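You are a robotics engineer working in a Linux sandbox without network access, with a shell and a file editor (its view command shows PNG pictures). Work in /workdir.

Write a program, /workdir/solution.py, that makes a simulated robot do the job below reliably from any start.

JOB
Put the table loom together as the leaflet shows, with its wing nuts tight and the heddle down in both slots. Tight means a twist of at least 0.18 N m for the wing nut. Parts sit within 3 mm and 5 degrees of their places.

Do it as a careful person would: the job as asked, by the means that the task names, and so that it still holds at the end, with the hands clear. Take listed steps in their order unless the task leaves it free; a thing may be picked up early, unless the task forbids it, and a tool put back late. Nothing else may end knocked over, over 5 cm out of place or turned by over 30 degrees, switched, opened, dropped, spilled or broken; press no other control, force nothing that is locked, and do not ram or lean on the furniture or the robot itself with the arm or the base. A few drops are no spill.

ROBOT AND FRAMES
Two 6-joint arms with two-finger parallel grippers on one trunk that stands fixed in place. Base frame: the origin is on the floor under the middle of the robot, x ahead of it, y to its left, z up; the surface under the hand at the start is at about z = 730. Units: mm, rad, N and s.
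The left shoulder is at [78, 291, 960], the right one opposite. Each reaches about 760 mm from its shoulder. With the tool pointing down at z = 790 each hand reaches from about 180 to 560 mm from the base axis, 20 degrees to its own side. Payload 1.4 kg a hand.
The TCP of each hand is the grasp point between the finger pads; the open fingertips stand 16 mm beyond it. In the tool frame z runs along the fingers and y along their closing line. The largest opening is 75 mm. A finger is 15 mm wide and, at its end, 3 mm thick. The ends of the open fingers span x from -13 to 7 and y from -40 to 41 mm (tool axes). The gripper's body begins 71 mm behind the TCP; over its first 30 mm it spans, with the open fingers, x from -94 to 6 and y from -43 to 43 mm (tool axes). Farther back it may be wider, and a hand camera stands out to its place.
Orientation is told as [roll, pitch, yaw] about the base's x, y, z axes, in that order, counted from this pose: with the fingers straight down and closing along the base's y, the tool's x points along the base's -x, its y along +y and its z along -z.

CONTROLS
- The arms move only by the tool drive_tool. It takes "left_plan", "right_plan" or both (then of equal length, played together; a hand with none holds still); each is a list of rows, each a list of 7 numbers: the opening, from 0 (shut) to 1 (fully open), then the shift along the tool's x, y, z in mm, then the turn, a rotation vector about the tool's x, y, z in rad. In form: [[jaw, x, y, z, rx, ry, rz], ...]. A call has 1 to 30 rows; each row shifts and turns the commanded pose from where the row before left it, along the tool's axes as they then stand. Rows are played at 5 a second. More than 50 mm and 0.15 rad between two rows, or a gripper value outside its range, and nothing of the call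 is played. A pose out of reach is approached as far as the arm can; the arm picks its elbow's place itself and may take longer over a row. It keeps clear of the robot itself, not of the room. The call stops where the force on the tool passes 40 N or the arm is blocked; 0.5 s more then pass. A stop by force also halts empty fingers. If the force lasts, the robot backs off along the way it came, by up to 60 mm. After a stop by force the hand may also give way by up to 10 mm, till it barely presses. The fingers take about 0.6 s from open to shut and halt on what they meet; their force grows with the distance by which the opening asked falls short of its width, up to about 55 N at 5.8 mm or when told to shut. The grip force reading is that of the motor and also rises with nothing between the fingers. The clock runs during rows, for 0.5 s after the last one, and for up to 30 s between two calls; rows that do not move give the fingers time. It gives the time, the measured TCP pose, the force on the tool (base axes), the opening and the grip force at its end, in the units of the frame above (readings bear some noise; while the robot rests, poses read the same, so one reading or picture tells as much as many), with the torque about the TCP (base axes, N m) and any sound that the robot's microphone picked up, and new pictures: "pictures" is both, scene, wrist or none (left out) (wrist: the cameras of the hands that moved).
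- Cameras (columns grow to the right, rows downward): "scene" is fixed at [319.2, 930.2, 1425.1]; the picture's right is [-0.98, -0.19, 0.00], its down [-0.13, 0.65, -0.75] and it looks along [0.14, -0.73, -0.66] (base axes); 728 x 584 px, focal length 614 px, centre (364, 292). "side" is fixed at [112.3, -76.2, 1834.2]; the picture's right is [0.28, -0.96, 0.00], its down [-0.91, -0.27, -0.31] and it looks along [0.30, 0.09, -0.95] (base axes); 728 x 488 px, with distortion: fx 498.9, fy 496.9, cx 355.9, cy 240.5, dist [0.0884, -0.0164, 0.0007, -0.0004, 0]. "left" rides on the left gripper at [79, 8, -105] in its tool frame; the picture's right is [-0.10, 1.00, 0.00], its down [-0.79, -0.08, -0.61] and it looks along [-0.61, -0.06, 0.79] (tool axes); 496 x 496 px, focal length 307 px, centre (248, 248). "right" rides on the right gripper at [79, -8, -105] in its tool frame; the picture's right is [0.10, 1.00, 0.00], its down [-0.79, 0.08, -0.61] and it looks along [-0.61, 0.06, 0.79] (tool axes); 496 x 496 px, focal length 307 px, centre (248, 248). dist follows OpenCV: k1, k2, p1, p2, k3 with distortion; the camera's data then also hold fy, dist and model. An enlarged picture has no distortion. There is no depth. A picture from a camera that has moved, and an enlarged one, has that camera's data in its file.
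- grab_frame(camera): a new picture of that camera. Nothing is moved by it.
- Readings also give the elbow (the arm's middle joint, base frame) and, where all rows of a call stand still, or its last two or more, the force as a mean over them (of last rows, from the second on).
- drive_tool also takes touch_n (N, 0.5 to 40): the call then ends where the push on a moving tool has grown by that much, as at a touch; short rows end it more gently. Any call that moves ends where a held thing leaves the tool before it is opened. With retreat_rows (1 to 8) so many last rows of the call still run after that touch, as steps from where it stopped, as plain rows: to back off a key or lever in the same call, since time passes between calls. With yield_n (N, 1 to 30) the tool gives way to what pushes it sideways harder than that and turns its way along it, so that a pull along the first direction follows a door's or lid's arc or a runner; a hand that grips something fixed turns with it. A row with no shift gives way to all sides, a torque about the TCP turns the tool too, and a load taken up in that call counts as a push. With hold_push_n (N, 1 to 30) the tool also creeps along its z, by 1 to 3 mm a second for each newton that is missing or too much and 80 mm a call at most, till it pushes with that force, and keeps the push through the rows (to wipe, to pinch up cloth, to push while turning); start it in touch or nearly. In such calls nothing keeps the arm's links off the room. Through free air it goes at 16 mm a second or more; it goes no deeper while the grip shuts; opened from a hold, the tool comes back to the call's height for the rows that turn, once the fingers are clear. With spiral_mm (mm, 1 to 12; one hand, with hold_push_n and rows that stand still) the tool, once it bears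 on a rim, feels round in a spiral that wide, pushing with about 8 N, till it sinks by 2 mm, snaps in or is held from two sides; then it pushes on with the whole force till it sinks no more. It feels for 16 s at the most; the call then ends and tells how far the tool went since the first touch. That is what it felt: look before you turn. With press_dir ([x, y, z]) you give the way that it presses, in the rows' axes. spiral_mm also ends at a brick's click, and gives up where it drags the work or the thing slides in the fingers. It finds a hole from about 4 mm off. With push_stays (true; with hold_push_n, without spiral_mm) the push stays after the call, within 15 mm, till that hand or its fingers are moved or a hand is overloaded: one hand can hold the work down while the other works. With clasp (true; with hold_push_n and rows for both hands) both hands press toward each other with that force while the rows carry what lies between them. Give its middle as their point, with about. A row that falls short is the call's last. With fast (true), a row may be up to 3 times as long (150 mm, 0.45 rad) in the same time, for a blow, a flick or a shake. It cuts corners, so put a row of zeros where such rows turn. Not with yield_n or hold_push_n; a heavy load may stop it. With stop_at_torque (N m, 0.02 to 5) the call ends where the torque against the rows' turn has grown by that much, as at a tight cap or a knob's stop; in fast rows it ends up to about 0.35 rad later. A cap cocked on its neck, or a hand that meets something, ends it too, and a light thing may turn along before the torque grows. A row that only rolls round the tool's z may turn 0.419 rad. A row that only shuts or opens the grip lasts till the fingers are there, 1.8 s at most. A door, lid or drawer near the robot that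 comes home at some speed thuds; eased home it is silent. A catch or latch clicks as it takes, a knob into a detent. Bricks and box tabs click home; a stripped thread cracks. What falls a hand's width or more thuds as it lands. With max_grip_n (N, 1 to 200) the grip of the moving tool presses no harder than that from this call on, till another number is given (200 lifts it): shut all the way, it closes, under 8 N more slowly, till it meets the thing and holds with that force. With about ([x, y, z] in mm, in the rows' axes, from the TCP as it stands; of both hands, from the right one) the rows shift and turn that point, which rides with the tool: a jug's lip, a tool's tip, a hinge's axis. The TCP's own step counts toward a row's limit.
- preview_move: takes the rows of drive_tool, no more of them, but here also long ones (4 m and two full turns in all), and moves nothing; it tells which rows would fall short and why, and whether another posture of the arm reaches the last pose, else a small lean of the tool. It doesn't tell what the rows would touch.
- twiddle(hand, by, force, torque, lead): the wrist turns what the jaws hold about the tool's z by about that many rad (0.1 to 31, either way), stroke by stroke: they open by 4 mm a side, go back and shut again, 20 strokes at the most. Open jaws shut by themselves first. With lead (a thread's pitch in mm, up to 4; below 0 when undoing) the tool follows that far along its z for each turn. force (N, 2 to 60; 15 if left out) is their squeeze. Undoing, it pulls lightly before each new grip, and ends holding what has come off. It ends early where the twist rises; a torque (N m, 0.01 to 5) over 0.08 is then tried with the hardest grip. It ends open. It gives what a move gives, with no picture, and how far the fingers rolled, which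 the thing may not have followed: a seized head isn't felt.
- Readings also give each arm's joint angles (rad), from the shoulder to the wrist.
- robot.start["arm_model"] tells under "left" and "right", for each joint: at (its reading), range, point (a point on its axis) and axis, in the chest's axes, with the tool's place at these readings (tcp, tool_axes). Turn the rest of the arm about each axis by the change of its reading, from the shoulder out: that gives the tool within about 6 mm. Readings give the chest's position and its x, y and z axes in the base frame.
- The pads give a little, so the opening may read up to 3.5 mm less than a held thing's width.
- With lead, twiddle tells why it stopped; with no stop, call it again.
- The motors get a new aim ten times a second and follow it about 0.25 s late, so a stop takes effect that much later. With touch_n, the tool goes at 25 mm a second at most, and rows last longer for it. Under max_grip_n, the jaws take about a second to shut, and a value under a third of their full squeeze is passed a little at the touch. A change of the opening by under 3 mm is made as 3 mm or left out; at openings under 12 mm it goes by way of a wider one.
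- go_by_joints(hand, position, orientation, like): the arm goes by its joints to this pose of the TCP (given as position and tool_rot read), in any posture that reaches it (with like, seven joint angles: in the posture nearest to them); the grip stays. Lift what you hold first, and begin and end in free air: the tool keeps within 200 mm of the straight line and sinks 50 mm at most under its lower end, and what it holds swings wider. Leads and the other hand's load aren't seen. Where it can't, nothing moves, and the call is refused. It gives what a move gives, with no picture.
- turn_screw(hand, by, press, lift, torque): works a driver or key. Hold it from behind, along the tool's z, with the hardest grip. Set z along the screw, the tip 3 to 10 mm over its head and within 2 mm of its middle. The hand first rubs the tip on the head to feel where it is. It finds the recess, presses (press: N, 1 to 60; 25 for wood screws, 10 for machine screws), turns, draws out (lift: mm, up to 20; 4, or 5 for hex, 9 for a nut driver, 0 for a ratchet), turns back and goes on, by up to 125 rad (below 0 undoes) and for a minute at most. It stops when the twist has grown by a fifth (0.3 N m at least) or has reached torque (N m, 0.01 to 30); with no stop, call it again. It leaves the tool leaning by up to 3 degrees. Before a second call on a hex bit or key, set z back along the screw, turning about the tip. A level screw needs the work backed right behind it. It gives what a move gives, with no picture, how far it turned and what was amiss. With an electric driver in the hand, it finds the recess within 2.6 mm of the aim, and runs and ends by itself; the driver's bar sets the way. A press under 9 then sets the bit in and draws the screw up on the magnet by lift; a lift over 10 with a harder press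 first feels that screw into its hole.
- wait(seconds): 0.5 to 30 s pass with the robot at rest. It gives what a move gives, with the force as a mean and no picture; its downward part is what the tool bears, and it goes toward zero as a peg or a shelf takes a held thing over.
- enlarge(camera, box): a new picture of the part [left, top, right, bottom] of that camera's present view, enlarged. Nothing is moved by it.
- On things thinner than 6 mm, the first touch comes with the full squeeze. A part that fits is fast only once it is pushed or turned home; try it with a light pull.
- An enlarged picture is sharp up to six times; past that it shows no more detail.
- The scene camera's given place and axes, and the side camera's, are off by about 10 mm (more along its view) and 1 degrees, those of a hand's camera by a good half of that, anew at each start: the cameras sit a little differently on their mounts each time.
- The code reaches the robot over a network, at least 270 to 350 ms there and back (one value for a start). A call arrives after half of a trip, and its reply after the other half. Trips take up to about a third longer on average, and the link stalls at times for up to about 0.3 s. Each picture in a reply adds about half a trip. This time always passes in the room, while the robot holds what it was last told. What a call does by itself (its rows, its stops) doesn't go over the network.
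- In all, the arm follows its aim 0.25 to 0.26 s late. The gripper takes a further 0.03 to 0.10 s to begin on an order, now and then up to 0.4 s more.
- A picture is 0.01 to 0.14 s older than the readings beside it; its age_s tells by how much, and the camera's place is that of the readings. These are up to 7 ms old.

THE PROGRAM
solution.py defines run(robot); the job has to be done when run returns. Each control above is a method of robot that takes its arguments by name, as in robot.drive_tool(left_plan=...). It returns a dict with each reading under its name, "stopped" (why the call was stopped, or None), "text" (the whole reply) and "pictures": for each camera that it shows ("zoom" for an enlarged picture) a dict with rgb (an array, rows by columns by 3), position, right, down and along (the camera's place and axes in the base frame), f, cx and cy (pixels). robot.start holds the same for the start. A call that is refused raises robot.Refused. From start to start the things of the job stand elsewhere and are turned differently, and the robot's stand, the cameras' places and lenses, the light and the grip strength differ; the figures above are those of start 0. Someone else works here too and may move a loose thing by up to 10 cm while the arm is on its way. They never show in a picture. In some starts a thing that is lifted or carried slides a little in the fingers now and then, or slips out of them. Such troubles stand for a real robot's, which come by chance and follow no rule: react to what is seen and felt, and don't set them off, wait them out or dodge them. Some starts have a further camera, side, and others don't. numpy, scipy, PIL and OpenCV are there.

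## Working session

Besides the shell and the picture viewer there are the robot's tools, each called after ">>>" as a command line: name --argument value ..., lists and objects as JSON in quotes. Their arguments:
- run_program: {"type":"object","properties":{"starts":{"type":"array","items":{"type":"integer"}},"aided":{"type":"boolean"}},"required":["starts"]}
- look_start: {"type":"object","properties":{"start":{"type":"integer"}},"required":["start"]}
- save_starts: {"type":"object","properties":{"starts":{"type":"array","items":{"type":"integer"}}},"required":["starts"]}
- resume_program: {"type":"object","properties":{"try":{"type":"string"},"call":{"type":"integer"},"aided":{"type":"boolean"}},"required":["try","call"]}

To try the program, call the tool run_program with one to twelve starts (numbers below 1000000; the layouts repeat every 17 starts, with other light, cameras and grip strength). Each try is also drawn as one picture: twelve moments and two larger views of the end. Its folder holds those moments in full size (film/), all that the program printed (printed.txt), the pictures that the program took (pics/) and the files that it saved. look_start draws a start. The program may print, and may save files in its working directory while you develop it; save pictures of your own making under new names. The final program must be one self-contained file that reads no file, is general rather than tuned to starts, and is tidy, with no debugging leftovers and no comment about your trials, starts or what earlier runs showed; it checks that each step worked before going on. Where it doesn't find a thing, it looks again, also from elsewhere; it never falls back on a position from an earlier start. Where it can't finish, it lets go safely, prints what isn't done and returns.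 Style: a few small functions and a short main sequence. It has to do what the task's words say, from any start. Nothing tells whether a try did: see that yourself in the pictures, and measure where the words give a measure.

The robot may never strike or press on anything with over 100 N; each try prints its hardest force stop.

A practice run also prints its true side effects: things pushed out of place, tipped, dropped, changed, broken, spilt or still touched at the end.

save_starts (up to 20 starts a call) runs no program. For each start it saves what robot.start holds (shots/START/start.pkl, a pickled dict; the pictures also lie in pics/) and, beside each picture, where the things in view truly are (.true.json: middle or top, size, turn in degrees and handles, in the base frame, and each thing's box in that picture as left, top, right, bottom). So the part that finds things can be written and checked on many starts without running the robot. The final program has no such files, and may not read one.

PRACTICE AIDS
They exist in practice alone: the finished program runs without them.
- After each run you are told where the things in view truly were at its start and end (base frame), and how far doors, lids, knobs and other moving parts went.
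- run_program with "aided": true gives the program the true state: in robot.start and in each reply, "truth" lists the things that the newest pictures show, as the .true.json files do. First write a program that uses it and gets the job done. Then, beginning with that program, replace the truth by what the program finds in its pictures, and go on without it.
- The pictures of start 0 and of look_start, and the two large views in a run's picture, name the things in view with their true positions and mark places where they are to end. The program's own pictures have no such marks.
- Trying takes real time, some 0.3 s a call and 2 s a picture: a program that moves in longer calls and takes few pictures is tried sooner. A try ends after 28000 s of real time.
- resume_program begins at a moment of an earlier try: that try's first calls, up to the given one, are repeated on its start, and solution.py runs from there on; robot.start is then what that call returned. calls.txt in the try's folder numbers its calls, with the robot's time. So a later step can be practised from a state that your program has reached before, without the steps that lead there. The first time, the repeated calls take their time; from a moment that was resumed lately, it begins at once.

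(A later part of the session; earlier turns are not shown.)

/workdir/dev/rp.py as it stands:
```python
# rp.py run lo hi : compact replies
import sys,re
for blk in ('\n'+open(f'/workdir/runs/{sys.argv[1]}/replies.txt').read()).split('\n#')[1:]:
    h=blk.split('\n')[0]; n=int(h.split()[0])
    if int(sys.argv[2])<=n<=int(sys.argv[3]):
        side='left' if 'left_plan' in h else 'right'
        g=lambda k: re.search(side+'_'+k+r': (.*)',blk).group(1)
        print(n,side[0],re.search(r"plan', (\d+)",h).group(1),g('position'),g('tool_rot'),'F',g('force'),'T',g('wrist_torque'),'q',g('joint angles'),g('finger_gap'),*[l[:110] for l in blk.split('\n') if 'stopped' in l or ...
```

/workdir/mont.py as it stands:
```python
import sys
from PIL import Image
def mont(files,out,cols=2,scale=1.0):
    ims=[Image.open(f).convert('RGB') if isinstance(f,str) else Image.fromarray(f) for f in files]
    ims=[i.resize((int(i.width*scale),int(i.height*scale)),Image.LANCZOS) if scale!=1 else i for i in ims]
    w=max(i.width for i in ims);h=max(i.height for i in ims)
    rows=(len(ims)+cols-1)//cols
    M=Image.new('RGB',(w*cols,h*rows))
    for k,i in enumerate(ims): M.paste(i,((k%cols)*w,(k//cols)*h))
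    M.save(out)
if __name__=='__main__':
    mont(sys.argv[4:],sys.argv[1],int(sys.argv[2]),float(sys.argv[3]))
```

```bash
cd /workdir; for s in 1763 1764 1765 1766 ; do echo "=== $s"; grep -n -B9 "TROUBLE" runs/044_start$s/notes.txt | grep -v "  show" | grep -v "found\|spare" | cut -c1-150; done
```

```text
=== 1763
218-inspect rail [ 0.21 -0.34 -1.73] -0.05 0.76 0
220-at grasp [-0.2  -1.37 -3.77] [-1.46 -0.78 -3.61] F [0.8, 0.7, 0.4]
221-inspect rail [ 0.51 -0.5  -0.01] -0.07 0.76 0
223-at grasp [ 1.04 -0.33 -0.8 ] [-0.85 -0.41 -0.78] F [-1.8, -0.5, 0.5]
224-gripped 23.2 23.8
225-lifted 23.2
226-HALT stopped in row 7 (left hand): the held thing left the tool; the commanded pose is now the measured one []
227:TROUBLE the arm was stopped on its way call 288 bed[468, 130, 770] -98/0; riser[567, 223, 757] -135/0; riser[398, 246, 757] -10/0; riser[538, 15, 
--
317-stroke rail 15 [-3.84  6.41  2.81  0.57 -3.23 -0.25] [-1.86  7.48] F [4.9, -2.0, 7.5] err [ 8.   1.7  5.8 89. ]
318-   held 0.4 [-1.17 -1.42  3.36 -0.14  0.47  0.31] 17.6
319-   bed 0.59 [ 0.71 -0.47 -0.42  0.32  0.12 -0.05]
321-stroke rail 16 [ 5.73 -4.26  0.27  0.15 -0.57 -0.19] [-0.55  1.09] F [4.8, -3.3, 8.9] err [ 8.9  1.6  4.3 90. ]
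322-   held 0.28 [-4.35 -1.55  2.7  -0.33 -0.62  0.53] 17.6
323-   bed 0.64 [-2.64  1.   -0.62  0.28  0.23  0.25]
325-stroke rail 17 [ 0.9   0.56  1.88  0.39 -1.8  -1.13] [-0.71  4.47] F [4.5, -2.9, 8.7] err [ 9.   5.1  4.9 90. ]
326:TROUBLE the rail does not go on call 375 bed[468, 130, 770] -98/0; riser[567, 223, 757] -135/0; riser[398, 246, 757] -10/0; riser[538, 15, 757] 84
--
375-   bed 0.42 [ 2.74 -1.73  1.16  0.72 -0.03 -0.04]
376-misfit rail 0.08 [ 0.01 -0.29  0.15  0.28 -0.08  0.29] []
378-   bed 0.46 [-4.66  0.75  0.16  0.37  0.43 -0.26]
379-misfit rail 0.06 [ 0.32 -0.99 -0.8   0.16  0.43 -0.15] []
381-   bed 0.41 [ 4.3  -1.36  1.62  0.29 -0.25 -0.18]
382-misfit rail 0.3 [ 0.99  1.66 -2.25  0.09  0.05 -0.08] []
384:TROUBLE the rail is not where it should be call 452 bed[468, 130, 770] -98/0; riser[567, 223, 757] -135/0; riser[398, 246, 757] -10/0; riser[538, 
--
403-inspect rail [-7.78  2.09 -5.18] -0.0 0.35 0
405-at grasp [ -8.53   1.86 -21.58] [  2.56   1.84 -21.38] F [2.3, -1.9, 9.1]
406-inspect rail [-4.01 -1.74 -3.67] -0.25 0.35 0
408-at grasp [ -3.95  -1.12 -19.88] [  2.78   2.55 -21.39] F [1.5, -0.2, 8.5]
409-inspect rail [ 1.89 -0.01 -3.93] 0.01 0.35 0
411-at grasp [  1.01   1.23 -20.51] [  1.89   3.65 -20.24] F [1.0, -2.5, 7.6]
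412:TROUBLE the hand does not get at the rail call 501 bed[468, 130, 770] -98/0; riser[567, 223, 757] -135/0; riser[398, 246, 757] -10/0; riser[538, 1
=== 1764
91-inspect shuttle [ 0.02 -0.21 -1.  ] 0.11 0.58 0
93-at grasp [ 3.8   0.56 -2.35] [ 1.23 -0.03 -2.37] F [-6.2, -0.8, 1.3]
94-inspect shuttle [ 0.47 -2.38 -5.56] -0.36 0.53 0
96-at grasp [-4.98 -0.67 -7.02] [-4.93  1.53 -7.09] F [-0.2, 0.1, 0.9]
97-inspect shuttle [-0.21  0.84 -4.94] 0.08 0.54 0
99-at grasp [-0.61  1.19 -6.37] [-4.4   1.51 -6.67] F [-0.3, -0.8, 1.8]
100:TROUBLE the hand does not get at the shuttle call 161 bed[457, 102, 770] -92/0; riser[492, -407, 737] 33/0; riser[453, -360, 737] -83/0; riser[397
--
580-lifted 13.2
581-   held 0.52 [ 1.43  0.75  2.99 -0.39 -1.08 -1.14] 13.2
582-   bed 0.6 [ 0.13 -4.08 -2.29 -0.77  0.18  0.28]
584-lag [-0.15  1.31 -1.02]
585-   held 0.54 [ 3.43  0.47  0.64 -0.39 -0.24 -2.11] 13.2
586-   bed 0.65 [ 0.52 -0.82 -3.27 -1.16  0.   -0.07]
588-stroke nut 0 [-0.49  0.82 -4.63 -0.36 -0.23  0.83] [-4.63 -4.63] F [1.4, 0.4, 5.0] err None
589:TROUBLE the nut is not in the hand call 666 bed[457, 102, 770] -92/0; riser[539, -6, 757] 75/0; riser[369, 0, 757] 30/0; riser[376, 210, 757] -120
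--
605-at grasp [-1.65  1.78 -4.05] [-0.99  0.2  -3.25] F [-0.3, -0.3, 2.8]
606-inspect nut [ 0.63 -0.73 -2.63] -0.66 0.59 0.43
608-at grasp [ 0.47  0.85 -3.6 ] [-1.13  1.65 -3.94] F [-0.9, -2.0, 3.9]
609-inspect nut [ 0.49 -0.39 -2.34] 0.37 0.56 0.46
611-at grasp [ 0.27 -1.22 -3.43] [-1.42  0.44 -3.85] F [-0.6, -0.9, 4.3]
612-gripped 2.6 14.66
613-lifted 2.6
614:TROUBLE the nut is not in the hand call 723 bed[452, 98, 770] -94/0; riser[530, -13, 757] 73/0; riser[360, 0, 757] 28/0; riser[375, 210, 757] -122
--
623-PLAN nut right [ 428. -112.] [532. -14. 804.] 0.68 0.76 call 762 t 9212.46
624-inspect nut [ 3.25 -1.48  8.26] -14.64 0.24 0.09
626:TROUBLE the nut is not where it should be call 765 bed[452, 98, 770] -94/0; riser[530, -13, 757] 73/0; riser[360, 0, 757] 28/0; riser[375, 210, 75
=== 1765
30-inspect shuttle [-0.24 -0.53 -6.01] -0.11 0.68 0
32-at grasp [-0.11 -0.97 -7.56] [-2.82 -0.5  -7.44] F [-0.2, 0.4, 1.4]
33-inspect shuttle [ 0.42  0.21 -6.24] -0.02 0.67 0
35-at grasp [ 0.39 -0.37 -8.07] [-3.01 -1.01 -8.31] F [0.0, 0.2, 1.6]
36-inspect shuttle [-0.41  0.02 -5.29] 0.04 0.69 0
38-at grasp [ 0.99  0.22 -6.88] [-1.74 -0.69 -7.15] F [0.4, -0.3, 1.7]
39:TROUBLE the hand does not get at the shuttle call 65 bed[470, 25, 770] -90/0; riser[561, -145, 737] -157/0; riser[420, -362, 737] 169/0; riser[324,
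--
590-inspect nut [0.4  2.15 0.84] -2.38 0.7 0.6
592-at grasp [-0.01  4.24 -0.64] [-0.52  1.49 -1.62] F [-7.4, -1.8, 2.3]
593-inspect nut [-0.49  2.04 -0.23] 0.36 0.69 0.58
595-at grasp [ 0.94  0.16 -0.79] [ 0.88 -0.71 -0.7 ] F [-6.1, -1.8, 2.5]
596-gripped 2.6 31.59
597-lifted 2.6
598:TROUBLE the nut is not in the hand call 621 bed[469, 25, 770] -91/0; riser[553, -81, 757] -93/0; riser[385, 132, 757] -61/0; riser[382, -79, 757] 
--
613-at grasp [ 4.98  0.7  -0.86] [ 0.83 -0.11 -0.66] F [-7.0, 0.1, 2.7]
614-HALT stopped in row 14 (right hand): the force on the tool passed its limit at 40 N (the readings are from after the stop); the commanded pose is 
615-inspect nut [ 2.87  2.16 -2.2 ] 0.12 0.62 0.58
617-at grasp [11.09  2.43 -2.62] [ 6.8   0.29 12.64] F [10.2, 0.3, -0.9]
618-HALT stopped in row 11 (right hand): the force on the tool passed its limit at 40 N (the readings are from after the stop); the commanded pose is 
619-inspect nut [  0.84   4.31 -10.46] -4.44 0.6 0.06
621-at grasp [ 25.88  11.36 -11.16] [-0.49  0.11  1.17] F [5.8, 0.8, -1.2]
622:TROUBLE the hand does not get at the nut call 676 bed[469, 25, 770] -91/0; riser[553, -81, 757] -93/0; riser[385, 132, 757] -61/0; riser[382, -79,
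--
1044-   held 0.44 [ 6.38  0.88  0.41  0.02 -0.03  0.13] 7.0
1045-   bed 0.68 [ 0.11 -0.04 -0.58 -0.3  -0.18 -0.07]
1047-stroke heddle 0 [-0.27 -1.03 -0.24  0.08 -0.11 -0.92] [-0.43 -0.05] F [4.6, -2.3, 6.1] err [ -6.3   0.9 -23.2  18. ]
1048-   end -1.0 [0.01 0.01 0.16 0.29 0.77 1.68 1.02 0.02 0.07 0.17 0.08 0.09] [2.]
1049-   held 0.47 [ 5.67 -0.72  0.52  0.34 -0.03  1.01] 7.0
1050-   bed 0.65 [-0.78  0.37 -0.81 -0.42 -0.11  0.14]
1052-stroke heddle 0 [ 0.25 -3.74  4.07  0.29  0.05 -0.43] [4.16 3.98] F [2.3, -1.8, 6.1] err [ -4.8  -1.7 -17.9  11. ]
1053:TROUBLE the heddle does not go on call 1009 bed[469, 25, 770] -91/0; riser[553, -81, 757] -93/0; riser[385, 132, 757] -61/0; riser[383, -79, 757]
=== 1766
23-PLAN block right [234. -23.] [ 320. -140.  730.] 0.31 0.19 call 52 t 7625.99
24-inspect block [-0.49  1.88 -0.85] -0.41 0.65 0.65
26-inspect block [ 0.08 -0.44  0.68] -0.13 0.26 0.26
28:TROUBLE the block is not where it should be call 62 bed[370, 89, 770] -90/0; riser[273, -96, 737] -165/0; riser[347, -183, 737] -114/0; riser[438, 
--
61-TRUE ['block[287, -162, 751] 134/0']
62-PLAN shuttle right [ 555. -185.] [343.  93. 750.] 0.22 0.51 call 118 t 7760.75
63-inspect shuttle [ 8.16  1.6  -4.57] -0.25 0.69 0
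65-inspect shuttle [ 3.13  3.86 -1.27] 0.49 0.65 0
67-at grasp [ 3.92  2.5  -1.61] [4.78 0.4  2.05] F [-4.0, -2.0, 3.5]
68-inspect shuttle [-3.67 -9.24 -9.05] 0.13 0.2 0
70:TROUBLE the shuttle is not where it should be call 125 bed[370, 89, 770] -90/0; riser[273, -96, 737] -165/0; riser[347, -183, 737] -114/0; riser[43
--
575-nut 0.57 -0.43 -96.7 ['nut[451, -18, 807] 83/0']
576-  step 0.15 0.4 31.3 [-0.87  0.79  1.32] [2.7, -3.8, -0.2]
577- turn 1.0 [-0.87  0.79  1.32] T 0.4 31.3 t 9143.91 call 650
578-   bed 0.7 [-0.06 -0.08  1.22  0.06 -0.01  0.05]
580-nut 0.57 -0.41 -97.04 ['nut[451, -18, 807] 83/0']
581-PLAN nut right [ 582. -293.] [295. 195. 804.] 0.68 1.19 call 653 t 9150.77
582-inspect nut [ -0.13   0.06 -10.09] -3.25 0.01 0.01
584:TROUBLE the nut is not where it should be call 659 bed[367, 88, 770] -91/0; riser[284, 194, 757] -119/0; riser[454, 192, 757] -82/0; riser[281, -1
585-   bed 0.68 [-0.03 -0.01 -0.43  0.18 -0.27  0.02]
591-PLAN nut right [ 582. -292.] [295. 197. 804.] 0.6 1.52 call 695 t 9226.25
592-inspect nut [-7.14 -5.99 -0.89] -82.57 0.14 0.01
594:TROUBLE the nut is not where it should be call 698 bed[367, 88, 770] -91/0; riser[284, 194, 757] -119/0; riser[454, 192, 757] -82/0; riser[281, -1
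```

```bash
cd /workdir; sed -n 18,48p runs/044_start1765/notes.txt | cut -c1-170; python dev/rp.py 044_start1765 48 66; python mont.py tmp/m.png 4 0.7 runs/044_start1765/show_00{1,2,3,5}.jpg
```

```text
found nut [ 711. -154.  730.] 0.46
found nut [ 578. -310.  730.] 0.43
spare heddle [583.  33. 738.] 0.31
spare heddle [243. 382. 738.] 0.31
spare heddle [444. 355. 738.] 0.31
spare rail [711.  35. 730.] 0.27
PLAN shuttle right [ 583. -226.] [424.  28. 750.] 0.22 0.36 call 51 t 7634.88
inspect shuttle [ 2.81  1.46 -2.13] -0.05 0.71 0
  show 1
inspect shuttle [-0.57 -2.73 -6.82] -0.24 0.68 0
  show 2
at grasp [-1.16 -1.09 -8.38] [-2.95  0.32 -7.34] F [1.1, 0.1, 0.8]
inspect shuttle [-0.24 -0.53 -6.01] -0.11 0.68 0
  show 3
at grasp [-0.11 -0.97 -7.56] [-2.82 -0.5  -7.44] F [-0.2, 0.4, 1.4]
inspect shuttle [ 0.42  0.21 -6.24] -0.02 0.67 0
  show 4
at grasp [ 0.39 -0.37 -8.07] [-3.01 -1.01 -8.31] F [0.0, 0.2, 1.6]
inspect shuttle [-0.41  0.02 -5.29] 0.04 0.69 0
  show 5
at grasp [ 0.99  0.22 -6.88] [-1.74 -0.69 -7.15] F [0.4, -0.3, 1.7]
TROUBLE the hand does not get at the shuttle call 65 bed[470, 25, 770] -90/0; riser[561, -145, 737] -157/0; riser[420, -362, 737] 169/0; riser[324, -314, 737] -89/0; rise
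   bed 0.81 [ 0.   -0.01 -0.29 -0.34  0.05 -0.01]
found beam [547. 249. 730.] 0.71
found beam [498. 456. 730.] 0.71
found shuttle [ 582. -226.  730.] 0.7
found heddle [646.  48. 738.] 0.62
found riser [ 553. -143.  730.] 0.62
found riser [ 451. -156.  730.] 0.6
found riser [ 410. -360.  730.] 0.6
found rail [479. 388. 730.] 0.56
48 l 13 [427.5, 93.3, 970.1] [0.12, -0.168, -1.166] F [-3.7, 1.8, -1.7] T [-0.01, -0.05, 0.03] q [0.572, 0.545, 0.0, 1.161, 1.23, 1.576, -0.585] 75.1
50 l 11 [474.4, 62.7, 915.5] [0.098, -0.026, -1.859] F [-4.5, 3.7, -0.5] T [-0.01, -0.02, 0.06] q [0.609, 0.824, 0.0, 0.922, 1.295, 1.576, -1.248] 75.1
52 l 30 [256.2, 421.4, 997.4] [-0.042, -0.018, 0.398] F [3.2, 2.0, 1.5] T [0.03, 0.01, -0.07] q [-0.555, -0.002, 0.0, 1.756, 1.377, 1.527, -0.159] 75.1
53 l 6 [212.2, 424.0, 997.1] [-0.047, -0.002, 0.719] F [2.8, 1.2, 0.6] T [0.02, -0.01, -0.03] q [-0.723, -0.12, 0.0, 1.871, 1.391, 1.524, -0.005] 75.1
54 r 30 [568.2, -247.9, 877.9] [0.019, -0.23, 0.265] F [1.4, -0.4, 0.2] T [0.01, 0.06, -0.08] q [0.098, 1.051, 0.0, 0.637, 1.229, 1.515, -0.164] 75.1
55 r 5 [568.5, -233.0, 803.7] [0.025, -0.209, 0.299] F [12.2, 1.0, 0.1] T [0.0, 0.08, -0.02] q [0.126, 1.11, 0.0, 0.817, 1.011, 1.51, -0.169] 75.1
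57 r 14 [577.0, -229.7, 782.5] [0.021, -0.248, 0.3] F [-1.3, -0.4, 0.5] T [-0.03, 0.03, 0.02] q [0.129, 1.129, 0.0, 0.867, 0.906, 1.508, -0.166] 48.1
58 r 15 [575.2, -233.0, 757.0] [0.019, -0.251, 0.298] F [1.1, 0.1, 0.8] T [-0.05, 0.04, 0.01] q [0.124, 1.147, 0.0, 0.937, 0.813, 1.508, -0.171] 48.1
60 r 19 [574.0, -233.5, 755.9] [0.021, -0.248, 0.291] F [-0.2, 0.4, 1.4] T [-0.04, 0.07, 0.01] q [0.122, 1.145, 0.0, 0.944, 0.812, 1.508, -0.164] 48.1
62 r 19 [573.8, -234.0, 756.2] [0.023, -0.244, 0.29] F [0.0, 0.2, 1.6] T [0.03, 0.05, 0.05] q [0.122, 1.147, 0.0, 0.937, 0.819, 1.508, -0.164] 48.1
64 r 19 [572.9, -234.6, 755.4] [0.023, -0.244, 0.288] F [0.4, -0.3, 1.7] T [0.0, 0.01, 0.0] q [0.12, 1.143, 0.0, 0.949, 0.812, 1.508, -0.162] 48.1
66 r 30 [286.9, -452.1, 1002.3] [0.036, -0.11, -0.421] F [5.8, -3.0, 2.5] T [0.0, 0.0, 0.06] q [-0.597, 0.079, 0.0, 1.644, 1.318, 1.517, -0.175] 48.1
```

View /workdir/tmp/m.png

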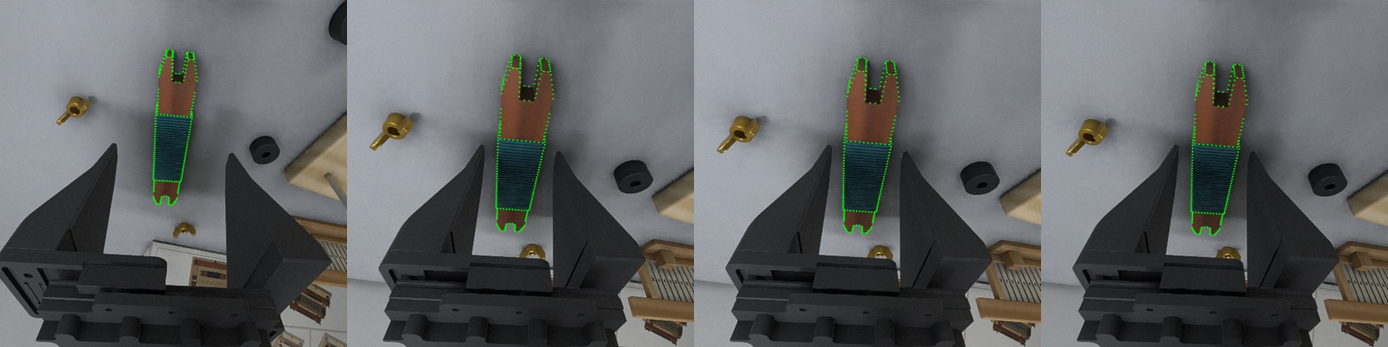

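```bash
cd /workdir; ls runs | cut -c1-3 | uniq -c | tail -12; python - <<'E'
import glob,re,numpy as np
for run in ['036','037','038','039','040','044']:
    rows=[]
    for f in sorted(glob.glob(f'runs/{run}_*/notes.txt')):
        first=True
        for l in open(f):
            if l.startswith('PLAN'): first=True; plan=l.split()[1:3]
            if l.startswith('at grasp') and first:
                v=[float(x) for x in re.findall(r'-?\d+\.?\d*',l)]
                rows.append(v); first=False
    if rows:
        r=np.array(rows); print(run,len(r),'miss z pct',np.percentile(r[:,2],[2,10,50,90,98]).round(1),'lag z',np.percentile(r[:,5],[2,10,50,90,98]).round(1), 'lag<-5',(r[:,5]<-5).mean().round(2))
E
diff tmp/src_040/e_arm.py src/e_arm.py; diff tmp/src_040/j_work.py src/j_work.py | head -80; ls tmp
```

```text
      1 033
     12 034
      1 035
      1 036
      1 037
      1 038
      8 039
      5 040
     10 041
      6 042
      3 043
     12 044
036 1 miss z pct [5.8 5.8 5.8 5.8 5.8] lag z [5.7 5.7 5.7 5.7 5.7] lag<-5 0.0
037 1 miss z pct [2.2 2.2 2.2 2.2 2.2] lag z [2.1 2.1 2.1 2.1 2.1] lag<-5 0.0
038 1 miss z pct [-3.2 -3.2 -3.2 -3.2 -3.2] lag z [-3.2 -3.2 -3.2 -3.2 -3.2] lag<-5 0.0
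039 512 miss z pct [-1.6 -1.4 -0.4  0.6  1. ] lag z [-2.9 -2.3  0.   1.1  1.6] lag<-5 0.0
040 74 miss z pct [-4.  -2.5 -1.2  0.2  1.5] lag z [-3.2 -2.5 -0.9  0.9  3. ] lag<-5 0.0
044 199 miss z pct [-6.5 -3.1 -1.4  0.1  1.1] lag z [-5.  -3.3 -0.9  0.7  1.8] lag<-5 0.02
30c30,31
<         self.command = between(self.command, self.chain.fk(self.q + self.lead), 0.6)
---
>         reading = self.chain.fk(self.q + self.lead)
>         self.command = between(self.command, reading, 0.6 * (norm(rotvec(inv(reading) @ self.command)) < 0.08))
43c44
<         q = self.chain.ik(frame(-self.errors[9:12]) @ X)
---
>         q = self.chain.ik(frame(-self.errors[9:12]) @ X, 0.13)
49c50,54
<         return min(self.chain.slack(q - self.errors[:6]), q[2] - self.chain.straight() - 0.1)
---
>         return min(self.chain.slack(q - self.errors[:6]), self.chain.slack(q))
> 
>     def limits(self):
>         """The joints' ranges as they are read. The stops lie at the true angles."""
>         return self.chain.low - np.minimum(self.errors[:6], 0), self.chain.high - np.maximum(self.errors[:6], 0)
69c74,75
<         for q in np.clip([*path, *[path[-1]] * rest], self.chain.low + 0.03, self.chain.high - 0.03):
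---
>         low, high = self.limits()
>         for q in np.clip([*path, *[path[-1]] * rest], low + 0.03, high - 0.03):
4c4
<     """Measures a lying part from where the arm is."""
---
>     """Measures a lying part from where the arm is, unless other things hide it."""
6,7c6,9
<     if part.kind == "heddle" and part.pose[2, 3] < TABLE + 22:
<         shape = SHAPES["heddle on stand"]
---
>     if outline(view, shape, part.pose, others)[1].sum() < 0.4 * outline(view, shape, part.pose, ())[1].sum():
>         note("hidden", part.kind)  #dbg
>         return
>     shape = SHAPES["heddle on stand"] if part.on_stand else shape
9,11c11,17
<     starts = part.pose, match(part.kind, [view], part.pose, others)[0]
<     T, quality, _ = max((search([view], shape, X, spread, (9, 7, 0, 0, 0, 4 / shape.radius), None, others) for X in starts),
<                         key=lambda r: r[2])
---
>     fits = []
>     for guess in (raised(part.pose, z) for z in (0, -10, 10)):  # at full stretch the arm's height is less sure
>         fits += [search([view], shape, X, spread, (9, 7, 0, 0, 0, 4 / shape.radius), None, others)
>                  for X in (guess, match(part.kind, [view], guess, others)[0])]
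>         T, quality, _ = max(fits, key=lambda r: r[2])
>         if quality > (0.3 if distance(arm, part.pose) < 560 else 0.5):
>             break
47c53
<         aim = np.clip(aim + 0.8 * (arm.miss() - aim), (-9, -9, 0), 9)
---
>         aim = np.clip(aim + 0.8 * (arm.miss() - aim), (-9, -9, 0), (9, 9, 18))
68c74
<     arm.grip(0, 200 if grasp.settled is grasp else 10)
---
>     arm.grip(0, 200 if grasp.settled is grasp or part.shape.radius > 60 else 10)
70c76
<     bench.carried = plan
---
>     bench.carried, part.on_stand = plan, False
167a174,176
>     stroke(arm, raised(aim @ inv(plan.held), 20), 13)  # ends in free air, and so shows how the arm lags
>     note("lag", arm.miss())  #dbg
>     aim = frame(np.clip(arm.miss(), -9, 9)) @ aim
188a198,210
> def sound(bench, plan, seat, height):
>     """Presses the heddle onto the bottoms of the slots, which tells its height in the hand. Gives its offset along them."""
>     arm = plan.arm
>     arm.move(raised(arm.pose(arm.goal), -21 - height), step=3)
>     bed = measure(bench, plan)
>     tool = inv(bed @ seat) @ arm.pose()
>     note("sound", untwist(tool @ plan.held) * DEG, "F", arm.reply[arm.side + "_force"], "err", true_error(bench, bed))  #dbg
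>     plan.gripped = plan.gripped @ shift(z=-(tool @ plan.held)[2, 3])
>     see_held(plan)
>     note("sounded", untwist(tool @ plan.held) * DEG, "err", true_error(bench, bed))  #dbg
>     return (tool @ plan.held)[0, 3]
> 
> 
191c213
<     arm, gate, ears, stages = plan.arm, raised(seat, SEATS["heddle"][1]), shift(z=50), [70, 30, 0]
---
>     arm, gate, ears, stages, bias = plan.arm, raised(seat, SEATS["heddle"][1]), shift(z=50), [70, 30, 0], 0.0
197c219,220
<         x, y, height = *here[:2, 3], heights(plan.part, here).max() - stages[0]
---
>         ends = heights(plan.part, here) - stages[0]
>         x, y, height = here[0, 3] + bias, here[1, 3], ends.max()
201c224,227
<         if stages[0]:
---
>         if stages[0] == 30 and height > -4 and np.ptp(ends) > 2:  # a corner of the frame rests on a block
>             bias += 4 * np.sign(ends[1] - ends[0])
>             aim = aim @ shift(-4 * np.sign(ends[1] - ends[0]))
>         elif stages[0]:
205c231
<         elif height > -5:  # an ear rests on a block
---
>         elif height > -6:  # an ear rests on a block
207,208c233,234
<         elif abs(x) > 1.2 + attempt / 20:
<             aim = aim @ shift(-0.7 * x)
---
>         elif abs(sound(bench, plan, seat, height)) > 1.2 + attempt / 20:
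>             aim, bias = aim @ shift(-0.7 * here[0, 3]), 0.0
X_p.pkl
X_r.pkl
X_t.pkl
X_tw.pkl
X_twc.pkl
X_w.pkl
X_wc.pkl
a.png
b.png
b0.pkl
b1.pkl
b10.pkl
b11.pkl
b13.pkl
b14.pkl
b16.pkl
b2.pkl
b5.pkl
b6.pkl
b8.pkl
b9.pkl
bare0.png
bare1.png
bare10.png
bare11.png
bare12.png
bare13.png
bare14.png
bare15.png
bare16.png
bare2.png
bare3.png
bare4.png
bare5.png
bare6.png
bare7.png
bare8.png
bare9.png
body.pkl
c.png
calib.pkl
campose.pkl
cases.pkl
e1.py
heddle_main.py
hp2.py
l1709.txt
l1711.txt
l1713.txt
l1714.txt
l1716.txt
labels.pkl
lay.py
m.png
m.py
m0.py
m1.txt
m2.txt
notes.txt
o1
o1.txt
o2
o2.txt
rake_main.py
resume_main.py
rk.py
sights.pkl
src_040
src_043
src_v1
src_v2
src_v3
src_v4
src_v5
st.py
t.py
top.txt
x.py
x1.py
x2.py
x3.py
x4.py
x5.py
```

```bash
cd /workdir; for s in 1752 ; do echo "=== $s"; awk '/PLAN heddle/{p=1} p' runs/044_start$s/notes.txt | grep -v "found\|spare\|   bed" | cut -c1-190 | head -120; done
```

```text
=== 1752
PLAN heddle left [564. 157.] [342.  67. 760.] 0.13 0.15 call 749 t 9474.01
inspect heddle [-1.02 -2.01  4.13] -0.21 0.77 0
  show 165
inspect heddle [ 0.42  1.77 -0.84] 0.2 0.76 0
  show 166
at grasp [ 0.94 -0.22 -2.01] [ 1.58 -1.84 -0.27] F [-0.6, -0.7, 2.3]
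gripped 6.8 7.6
lifted 6.8
   end -1.0 [0.   0.01 0.11 0.13 0.1  0.14 0.32 0.37 0.06 0.01 0.04 0.04] [-2.75]
   held 0.68 [-2.39  0.19  2.86 -0.03  0.15 -0.09] 6.8
  show 167
   end -1.0 [0.01 0.01 0.1  0.13 0.09 0.12 0.33 0.36 0.04 0.01 0.03 0.03] [-2.75]
   held 0.69 [-2.39  0.19  2.87 -0.01  0.16 -0.04] 6.8
  show 168
stroke heddle 70 [-1.43 -0.7  55.23  0.05  0.27  0.01] [55.71 54.76] F [0.7, -0.6, 1.0] err [-0.8  0.6  4.2  1. ]
   end -1.0 [0.01 0.01 0.09 0.13 0.09 0.14 0.32 0.4  0.11 0.04 0.06 0.08] [-2.75]
   held 0.67 [-2.41  0.14  2.86 -0.    0.15 -0.03] 6.8
  show 169
stroke heddle 30 [ 0.02  0.41 15.73  0.18  0.04 -0.23] [15.8  15.66] F [-0.6, -0.6, 1.5] err [-0.9  0.2  3.7  1. ]
   end -1.0 [0.06 0.03 0.22 0.33 0.74 0.64 0.1  0.05 0.1  0.14 0.12 0.12] [-2.]
   held 0.69 [-0.71  0.1   2.34 -0.01  0.15 -0.09] 6.8
  show 170
stroke heddle 0 [ -0.28  -0.25 -10.3   -0.12  -0.34   0.19] [-10.88  -9.72] F [-0.1, -1.4, 4.5] err [-2.4  0.1  3.7  0. ]
   end -1.0 [0.1  0.01 0.29 0.37 0.78 0.59 0.07 0.05 0.1  0.13 0.11 0.14] [-2.]
   held 0.68 [-0.72  0.1   2.34 -0.01  0.15 -0.09] 6.8
  show 171
sound [ 0.41 -0.53  3.74 -0.16 -0.47  0.19] F [-1.1, 0.1, 15.5] err [-3.  -0.4  3.7  0. ]
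   end -1.0 [0.1  0.02 0.28 0.31 0.74 0.62 0.1  0.05 0.1  0.13 0.11 0.13] [-4.5]
   held 0.7 [-2.01  0.03  6.65 -0.02  0.15 -0.07] 6.8
sounded [ 2.95 -0.61  0.04 -0.14 -0.47  0.17] err [-0.5 -0.5  0.1  0. ]
   end -1.0 [0.05 0.11 0.04 0.29 0.31 0.76 0.59 0.06 0.03 0.07 0.07 0.07] [-4.75]
   held 0.71 [-2.24  0.04  6.72 -0.    0.15 -0.  ] 6.8
  show 172
stroke heddle 0 [  1.14   0.51 -13.32  -0.03  -0.21   0.36] [-13.68 -12.97] F [-0.1, 0.4, 0.7] err [0.2 0.2 0.7 0. ]
   end -1.0 [0.04 0.11 0.03 0.28 0.31 0.76 0.62 0.1  0.05 0.07 0.11 0.12] [-4.75]
   held 0.72 [-2.25  0.03  6.72 -0.01  0.15 -0.03] 6.8
  show 173
sound [ 3.12 -0.25  0.1  -0.18 -0.49  0.38] F [-0.4, 1.1, 8.0] err [-0.3 -0.1  0.1  0. ]
   end -1.0 [0.04 0.12 0.05 0.3  0.37 0.77 0.55 0.07 0.06 0.11 0.11 0.09] [-4.75]
   held 0.72 [-2.22  0.02  6.82 -0.01  0.15 -0.02] 6.8
sounded [ 3.13 -0.27  0.   -0.17 -0.49  0.37] err [-0.2 -0.1  0.   0. ]
   end -1.0 [0.04 0.12 0.07 0.31 0.34 0.75 0.53 0.05 0.04 0.09 0.11 0.08] [-4.75]
   held 0.7 [-2.22  0.06  6.81  0.    0.15  0.01] 6.8
  show 174
stroke heddle 0 [  0.84   0.5  -13.6   -0.03  -0.28   0.24] [-14.08 -13.12] F [-0.8, 1.0, 0.7] err [-0.   0.2  0.4  0. ]
   end -1.0 [0.03 0.12 0.08 0.3  0.38 0.78 0.52 0.06 0.05 0.07 0.13 0.1 ] [-4.75]
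   held 0.7 [-2.21  0.    6.82 -0.01  0.15 -0.03] 6.8
  show 175
sound [ 2.39 -0.18 -0.01 -0.15 -0.49  0.29] F [-0.4, 0.0, 7.9] err [ 0.2 -0.7 -0.   0. ]
   end -1.0 [0.03 0.12 0.05 0.3  0.39 0.78 0.51 0.06 0.07 0.1  0.11 0.09] [-4.75]
   held 0.71 [-2.21  0.    6.81 -0.01  0.15 -0.04] 6.8
sounded [ 2.39 -0.18 -0.   -0.15 -0.49  0.29] err [0.  0.2 0.  0. ]
   end -1.0 [0.02 0.27 0.25 0.61 0.64 0.16 0.02 0.03 0.05 0.02 0.01 0.08] [-7.25]
   held 0.58 [-5.08  0.12  7.7   0.    0.16  0.04] 6.8
  show 176
stroke heddle 0 [ 8.53  0.13 -5.94  0.18 -1.31  0.2 ] [-8.21 -3.66] F [0.0, 0.1, 4.0] err [ 4.8 -0.   3.1  3. ]
   end -1.0 [0.02 0.02] [-11.25]
   held 0.43 [-9.14  0.35  8.97 -0.08  0.15 -0.21] 7.0
  show 177
stroke heddle 0 [12.69  0.92  4.3   0.17 -1.93  0.43] [0.97 7.64] F [0.4, 1.4, 12.4] err [12.3  0.7  6.3  6. ]
   end -1.0 [0.01 0.01] [-11.5]
   held 0.42 [-9.62  0.36  9.11 -0.12  0.15 -0.36] 6.8
  show 178
stroke heddle 0 [12.45 -0.47  4.93  0.07 -2.45  0.07] [0.7  9.16] F [1.3, 0.2, 13.0] err [12.8  0.5  6.9  6. ]
TROUBLE the heddle does not go on call 787 bed[335, 67, 770] -17/0; riser[210, 17, 757] -55/0; riser[261, 180, 757] 55/0; riser[460, 117, 757] 165/0; riser[411, -45, 757] 22/0; rail[235, 98,
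   end -1.0 [0.05 0.01] [-11.5]
   held 0.32 [-9.61  0.4   9.12 -0.17  0.15 -0.58] 6.8
down [11.51  3.5   1.13  0.5  -2.1  -0.4 ] F [-1.3, -0.1, 5.8]
inspect heddle [-9.96 -1.43 -0.  ] -0.64 0.85 0
  show 179
TRUE ['heddle[354, 523, 764] -1/0']
PLAN heddle left [362. 522.] [342.  70. 760.] 0.04 0.89 call 829 t 9692.26
inspect heddle [-0.07  0.68  0.  ] -0.13 0.87 0
  show 180
inspect heddle [ 0.66 -0.26  0.  ] 0.11 0.79 0
  show 181
at grasp [-0.23  0.01  0.32] [-0.55 -0.67  0.4 ] F [0.2, 0.1, 1.6]
gripped 7.3 7.6
lifted 7.3
   end -1.0 [0.07 0.07 0.17 0.29 0.5  0.18 0.02 0.1  0.14 0.13 0.06 0.05] [-2.]
   held 0.5 [-0.77 -0.13 -0.33 -0.   -0.14 -0.39] 7.3
  show 182
   end -1.0 [0.08 0.07 0.16 0.32 0.55 0.21 0.02 0.1  0.13 0.13 0.06 0.02] [-2.]
   held 0.5 [-0.78 -0.03 -0.33  0.   -0.14 -0.52] 7.3
  show 183
stroke heddle 70 [ 1.12  0.64 58.25 -0.27 -0.1   0.16] [58.07 58.43] F [-0.6, -0.6, 0.6] err [ 1.4 -0.4 -0.7  1. ]
   end -1.0 [0.06 0.09 0.17 0.32 0.5  0.16 0.02 0.11 0.14 0.16 0.1  0.09] [-2.]
   held 0.49 [-1.03 -0.05 -0.33 -0.01 -0.14  0.04] 7.3
  show 184
stroke heddle 30 [ 1.39  0.75 17.83 -0.02 -0.45 -0.56] [17.06 18.6 ] F [1.6, -1.1, 1.8] err [ 0.8 -0.5 -1.2  1. ]
   end -1.0 [0.03 0.06 0.16 0.27 0.97 0.84 0.11 0.07 0.11 0.12 0.12 0.09] [-2.]
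   held 0.5 [-0.78 -0.09 -0.33 -0.   -0.14  0.11] 7.0
  show 185
stroke heddle 0 [ 2.49  0.22 -9.9  -0.22 -1.07  0.29] [-11.75  -8.05] F [0.4, -0.8, 1.2] err [ 0.9 -0.4 -1.9  1. ]
   end -1.0 [0.03 0.07 0.17 0.27 1.1  0.9  0.11 0.1  0.11 0.14 0.12 0.1 ] [-2.]
   held 0.5 [-0.76  0.02 -0.33 -0.   -0.14 -0.11] 7.0
  show 186
sound [ 2.55  0.48 -1.19 -0.18 -0.83  0.45] F [0.5, -1.4, 9.1] err [ 0.1  0.  -2.2  1. ]
   end -1.0 [0.03 0.1  0.19 0.31 1.18 0.83 0.13 0.1  0.11 0.14 0.11 0.07] [-1.5]
   held 0.56 [-0.3   0.08 -1.53 -0.   -0.14 -0.15] 7.0
sounded [ 2.07  0.58 -0.   -0.18 -0.83  0.49] err [-0.4  0.1 -1.1  0. ]
   end -1.0 [0.02 0.1  0.19 0.37 1.11 0.68 0.13 0.1  0.12 0.14 0.09 0.08] [-1.5]
   held 0.53 [-0.29  0.02 -1.53 -0.   -0.14  0.01] 7.0
  show 187
stroke heddle 0 [ -1.32   0.29 -12.48  -0.22  -0.29  -0.09] [-12.98 -11.98] F [-0.8, -0.2, 0.4] err [ 0.  -0.4 -0.5  0. ]
   end -1.0 [0.02 0.09 0.19 0.32 1.21 0.82 0.18 0.08 0.1  0.09 0.06 0.05] [-1.5]
   held 0.58 [-0.29  0.01 -1.53 -0.   -0.14 -0.  ] 7.0
  show 188
sound [-0.8  -0.   -0.96 -0.23 -0.34 -0.08] F [-0.4, -0.2, 5.9] err [ 0.2 -0.5 -1.   0. ]
   end -1.0 [0.05 0.01 0.14 0.21 0.66 1.17 0.45 0.12 0.07 0.1  0.08 0.06] [-1.25]
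   held 0.61 [-0.03 -0.   -2.48 -0.   -0.14  0.04] 7.0
sounded [-1.06 -0.06 -0.   -0.23 -0.34 -0.12] err [-0.  -0.6 -0.   0. ]
   end -1.0 [0.05 0.03 0.12 0.12 0.29 1.38 0.83 0.24 0.09 0.03 0.26 1.28] [-1.25]
misfit heddle 0.76 [ 1.47  0.63  0.    0.04 -0.    0.15] ['heddle[337, 67, 794] -17/0']
  show 189
END bed[335, 67, 770] -17/0; riser[210, 17, 757] -55/0; riser[261, 180, 757] 54/0; riser[460, 117, 757] 165/0; riser[411, -45, 757] 22/0; rail[235, 98, 780] 163/0; rail[436, 36, 780] -17/0; 
```

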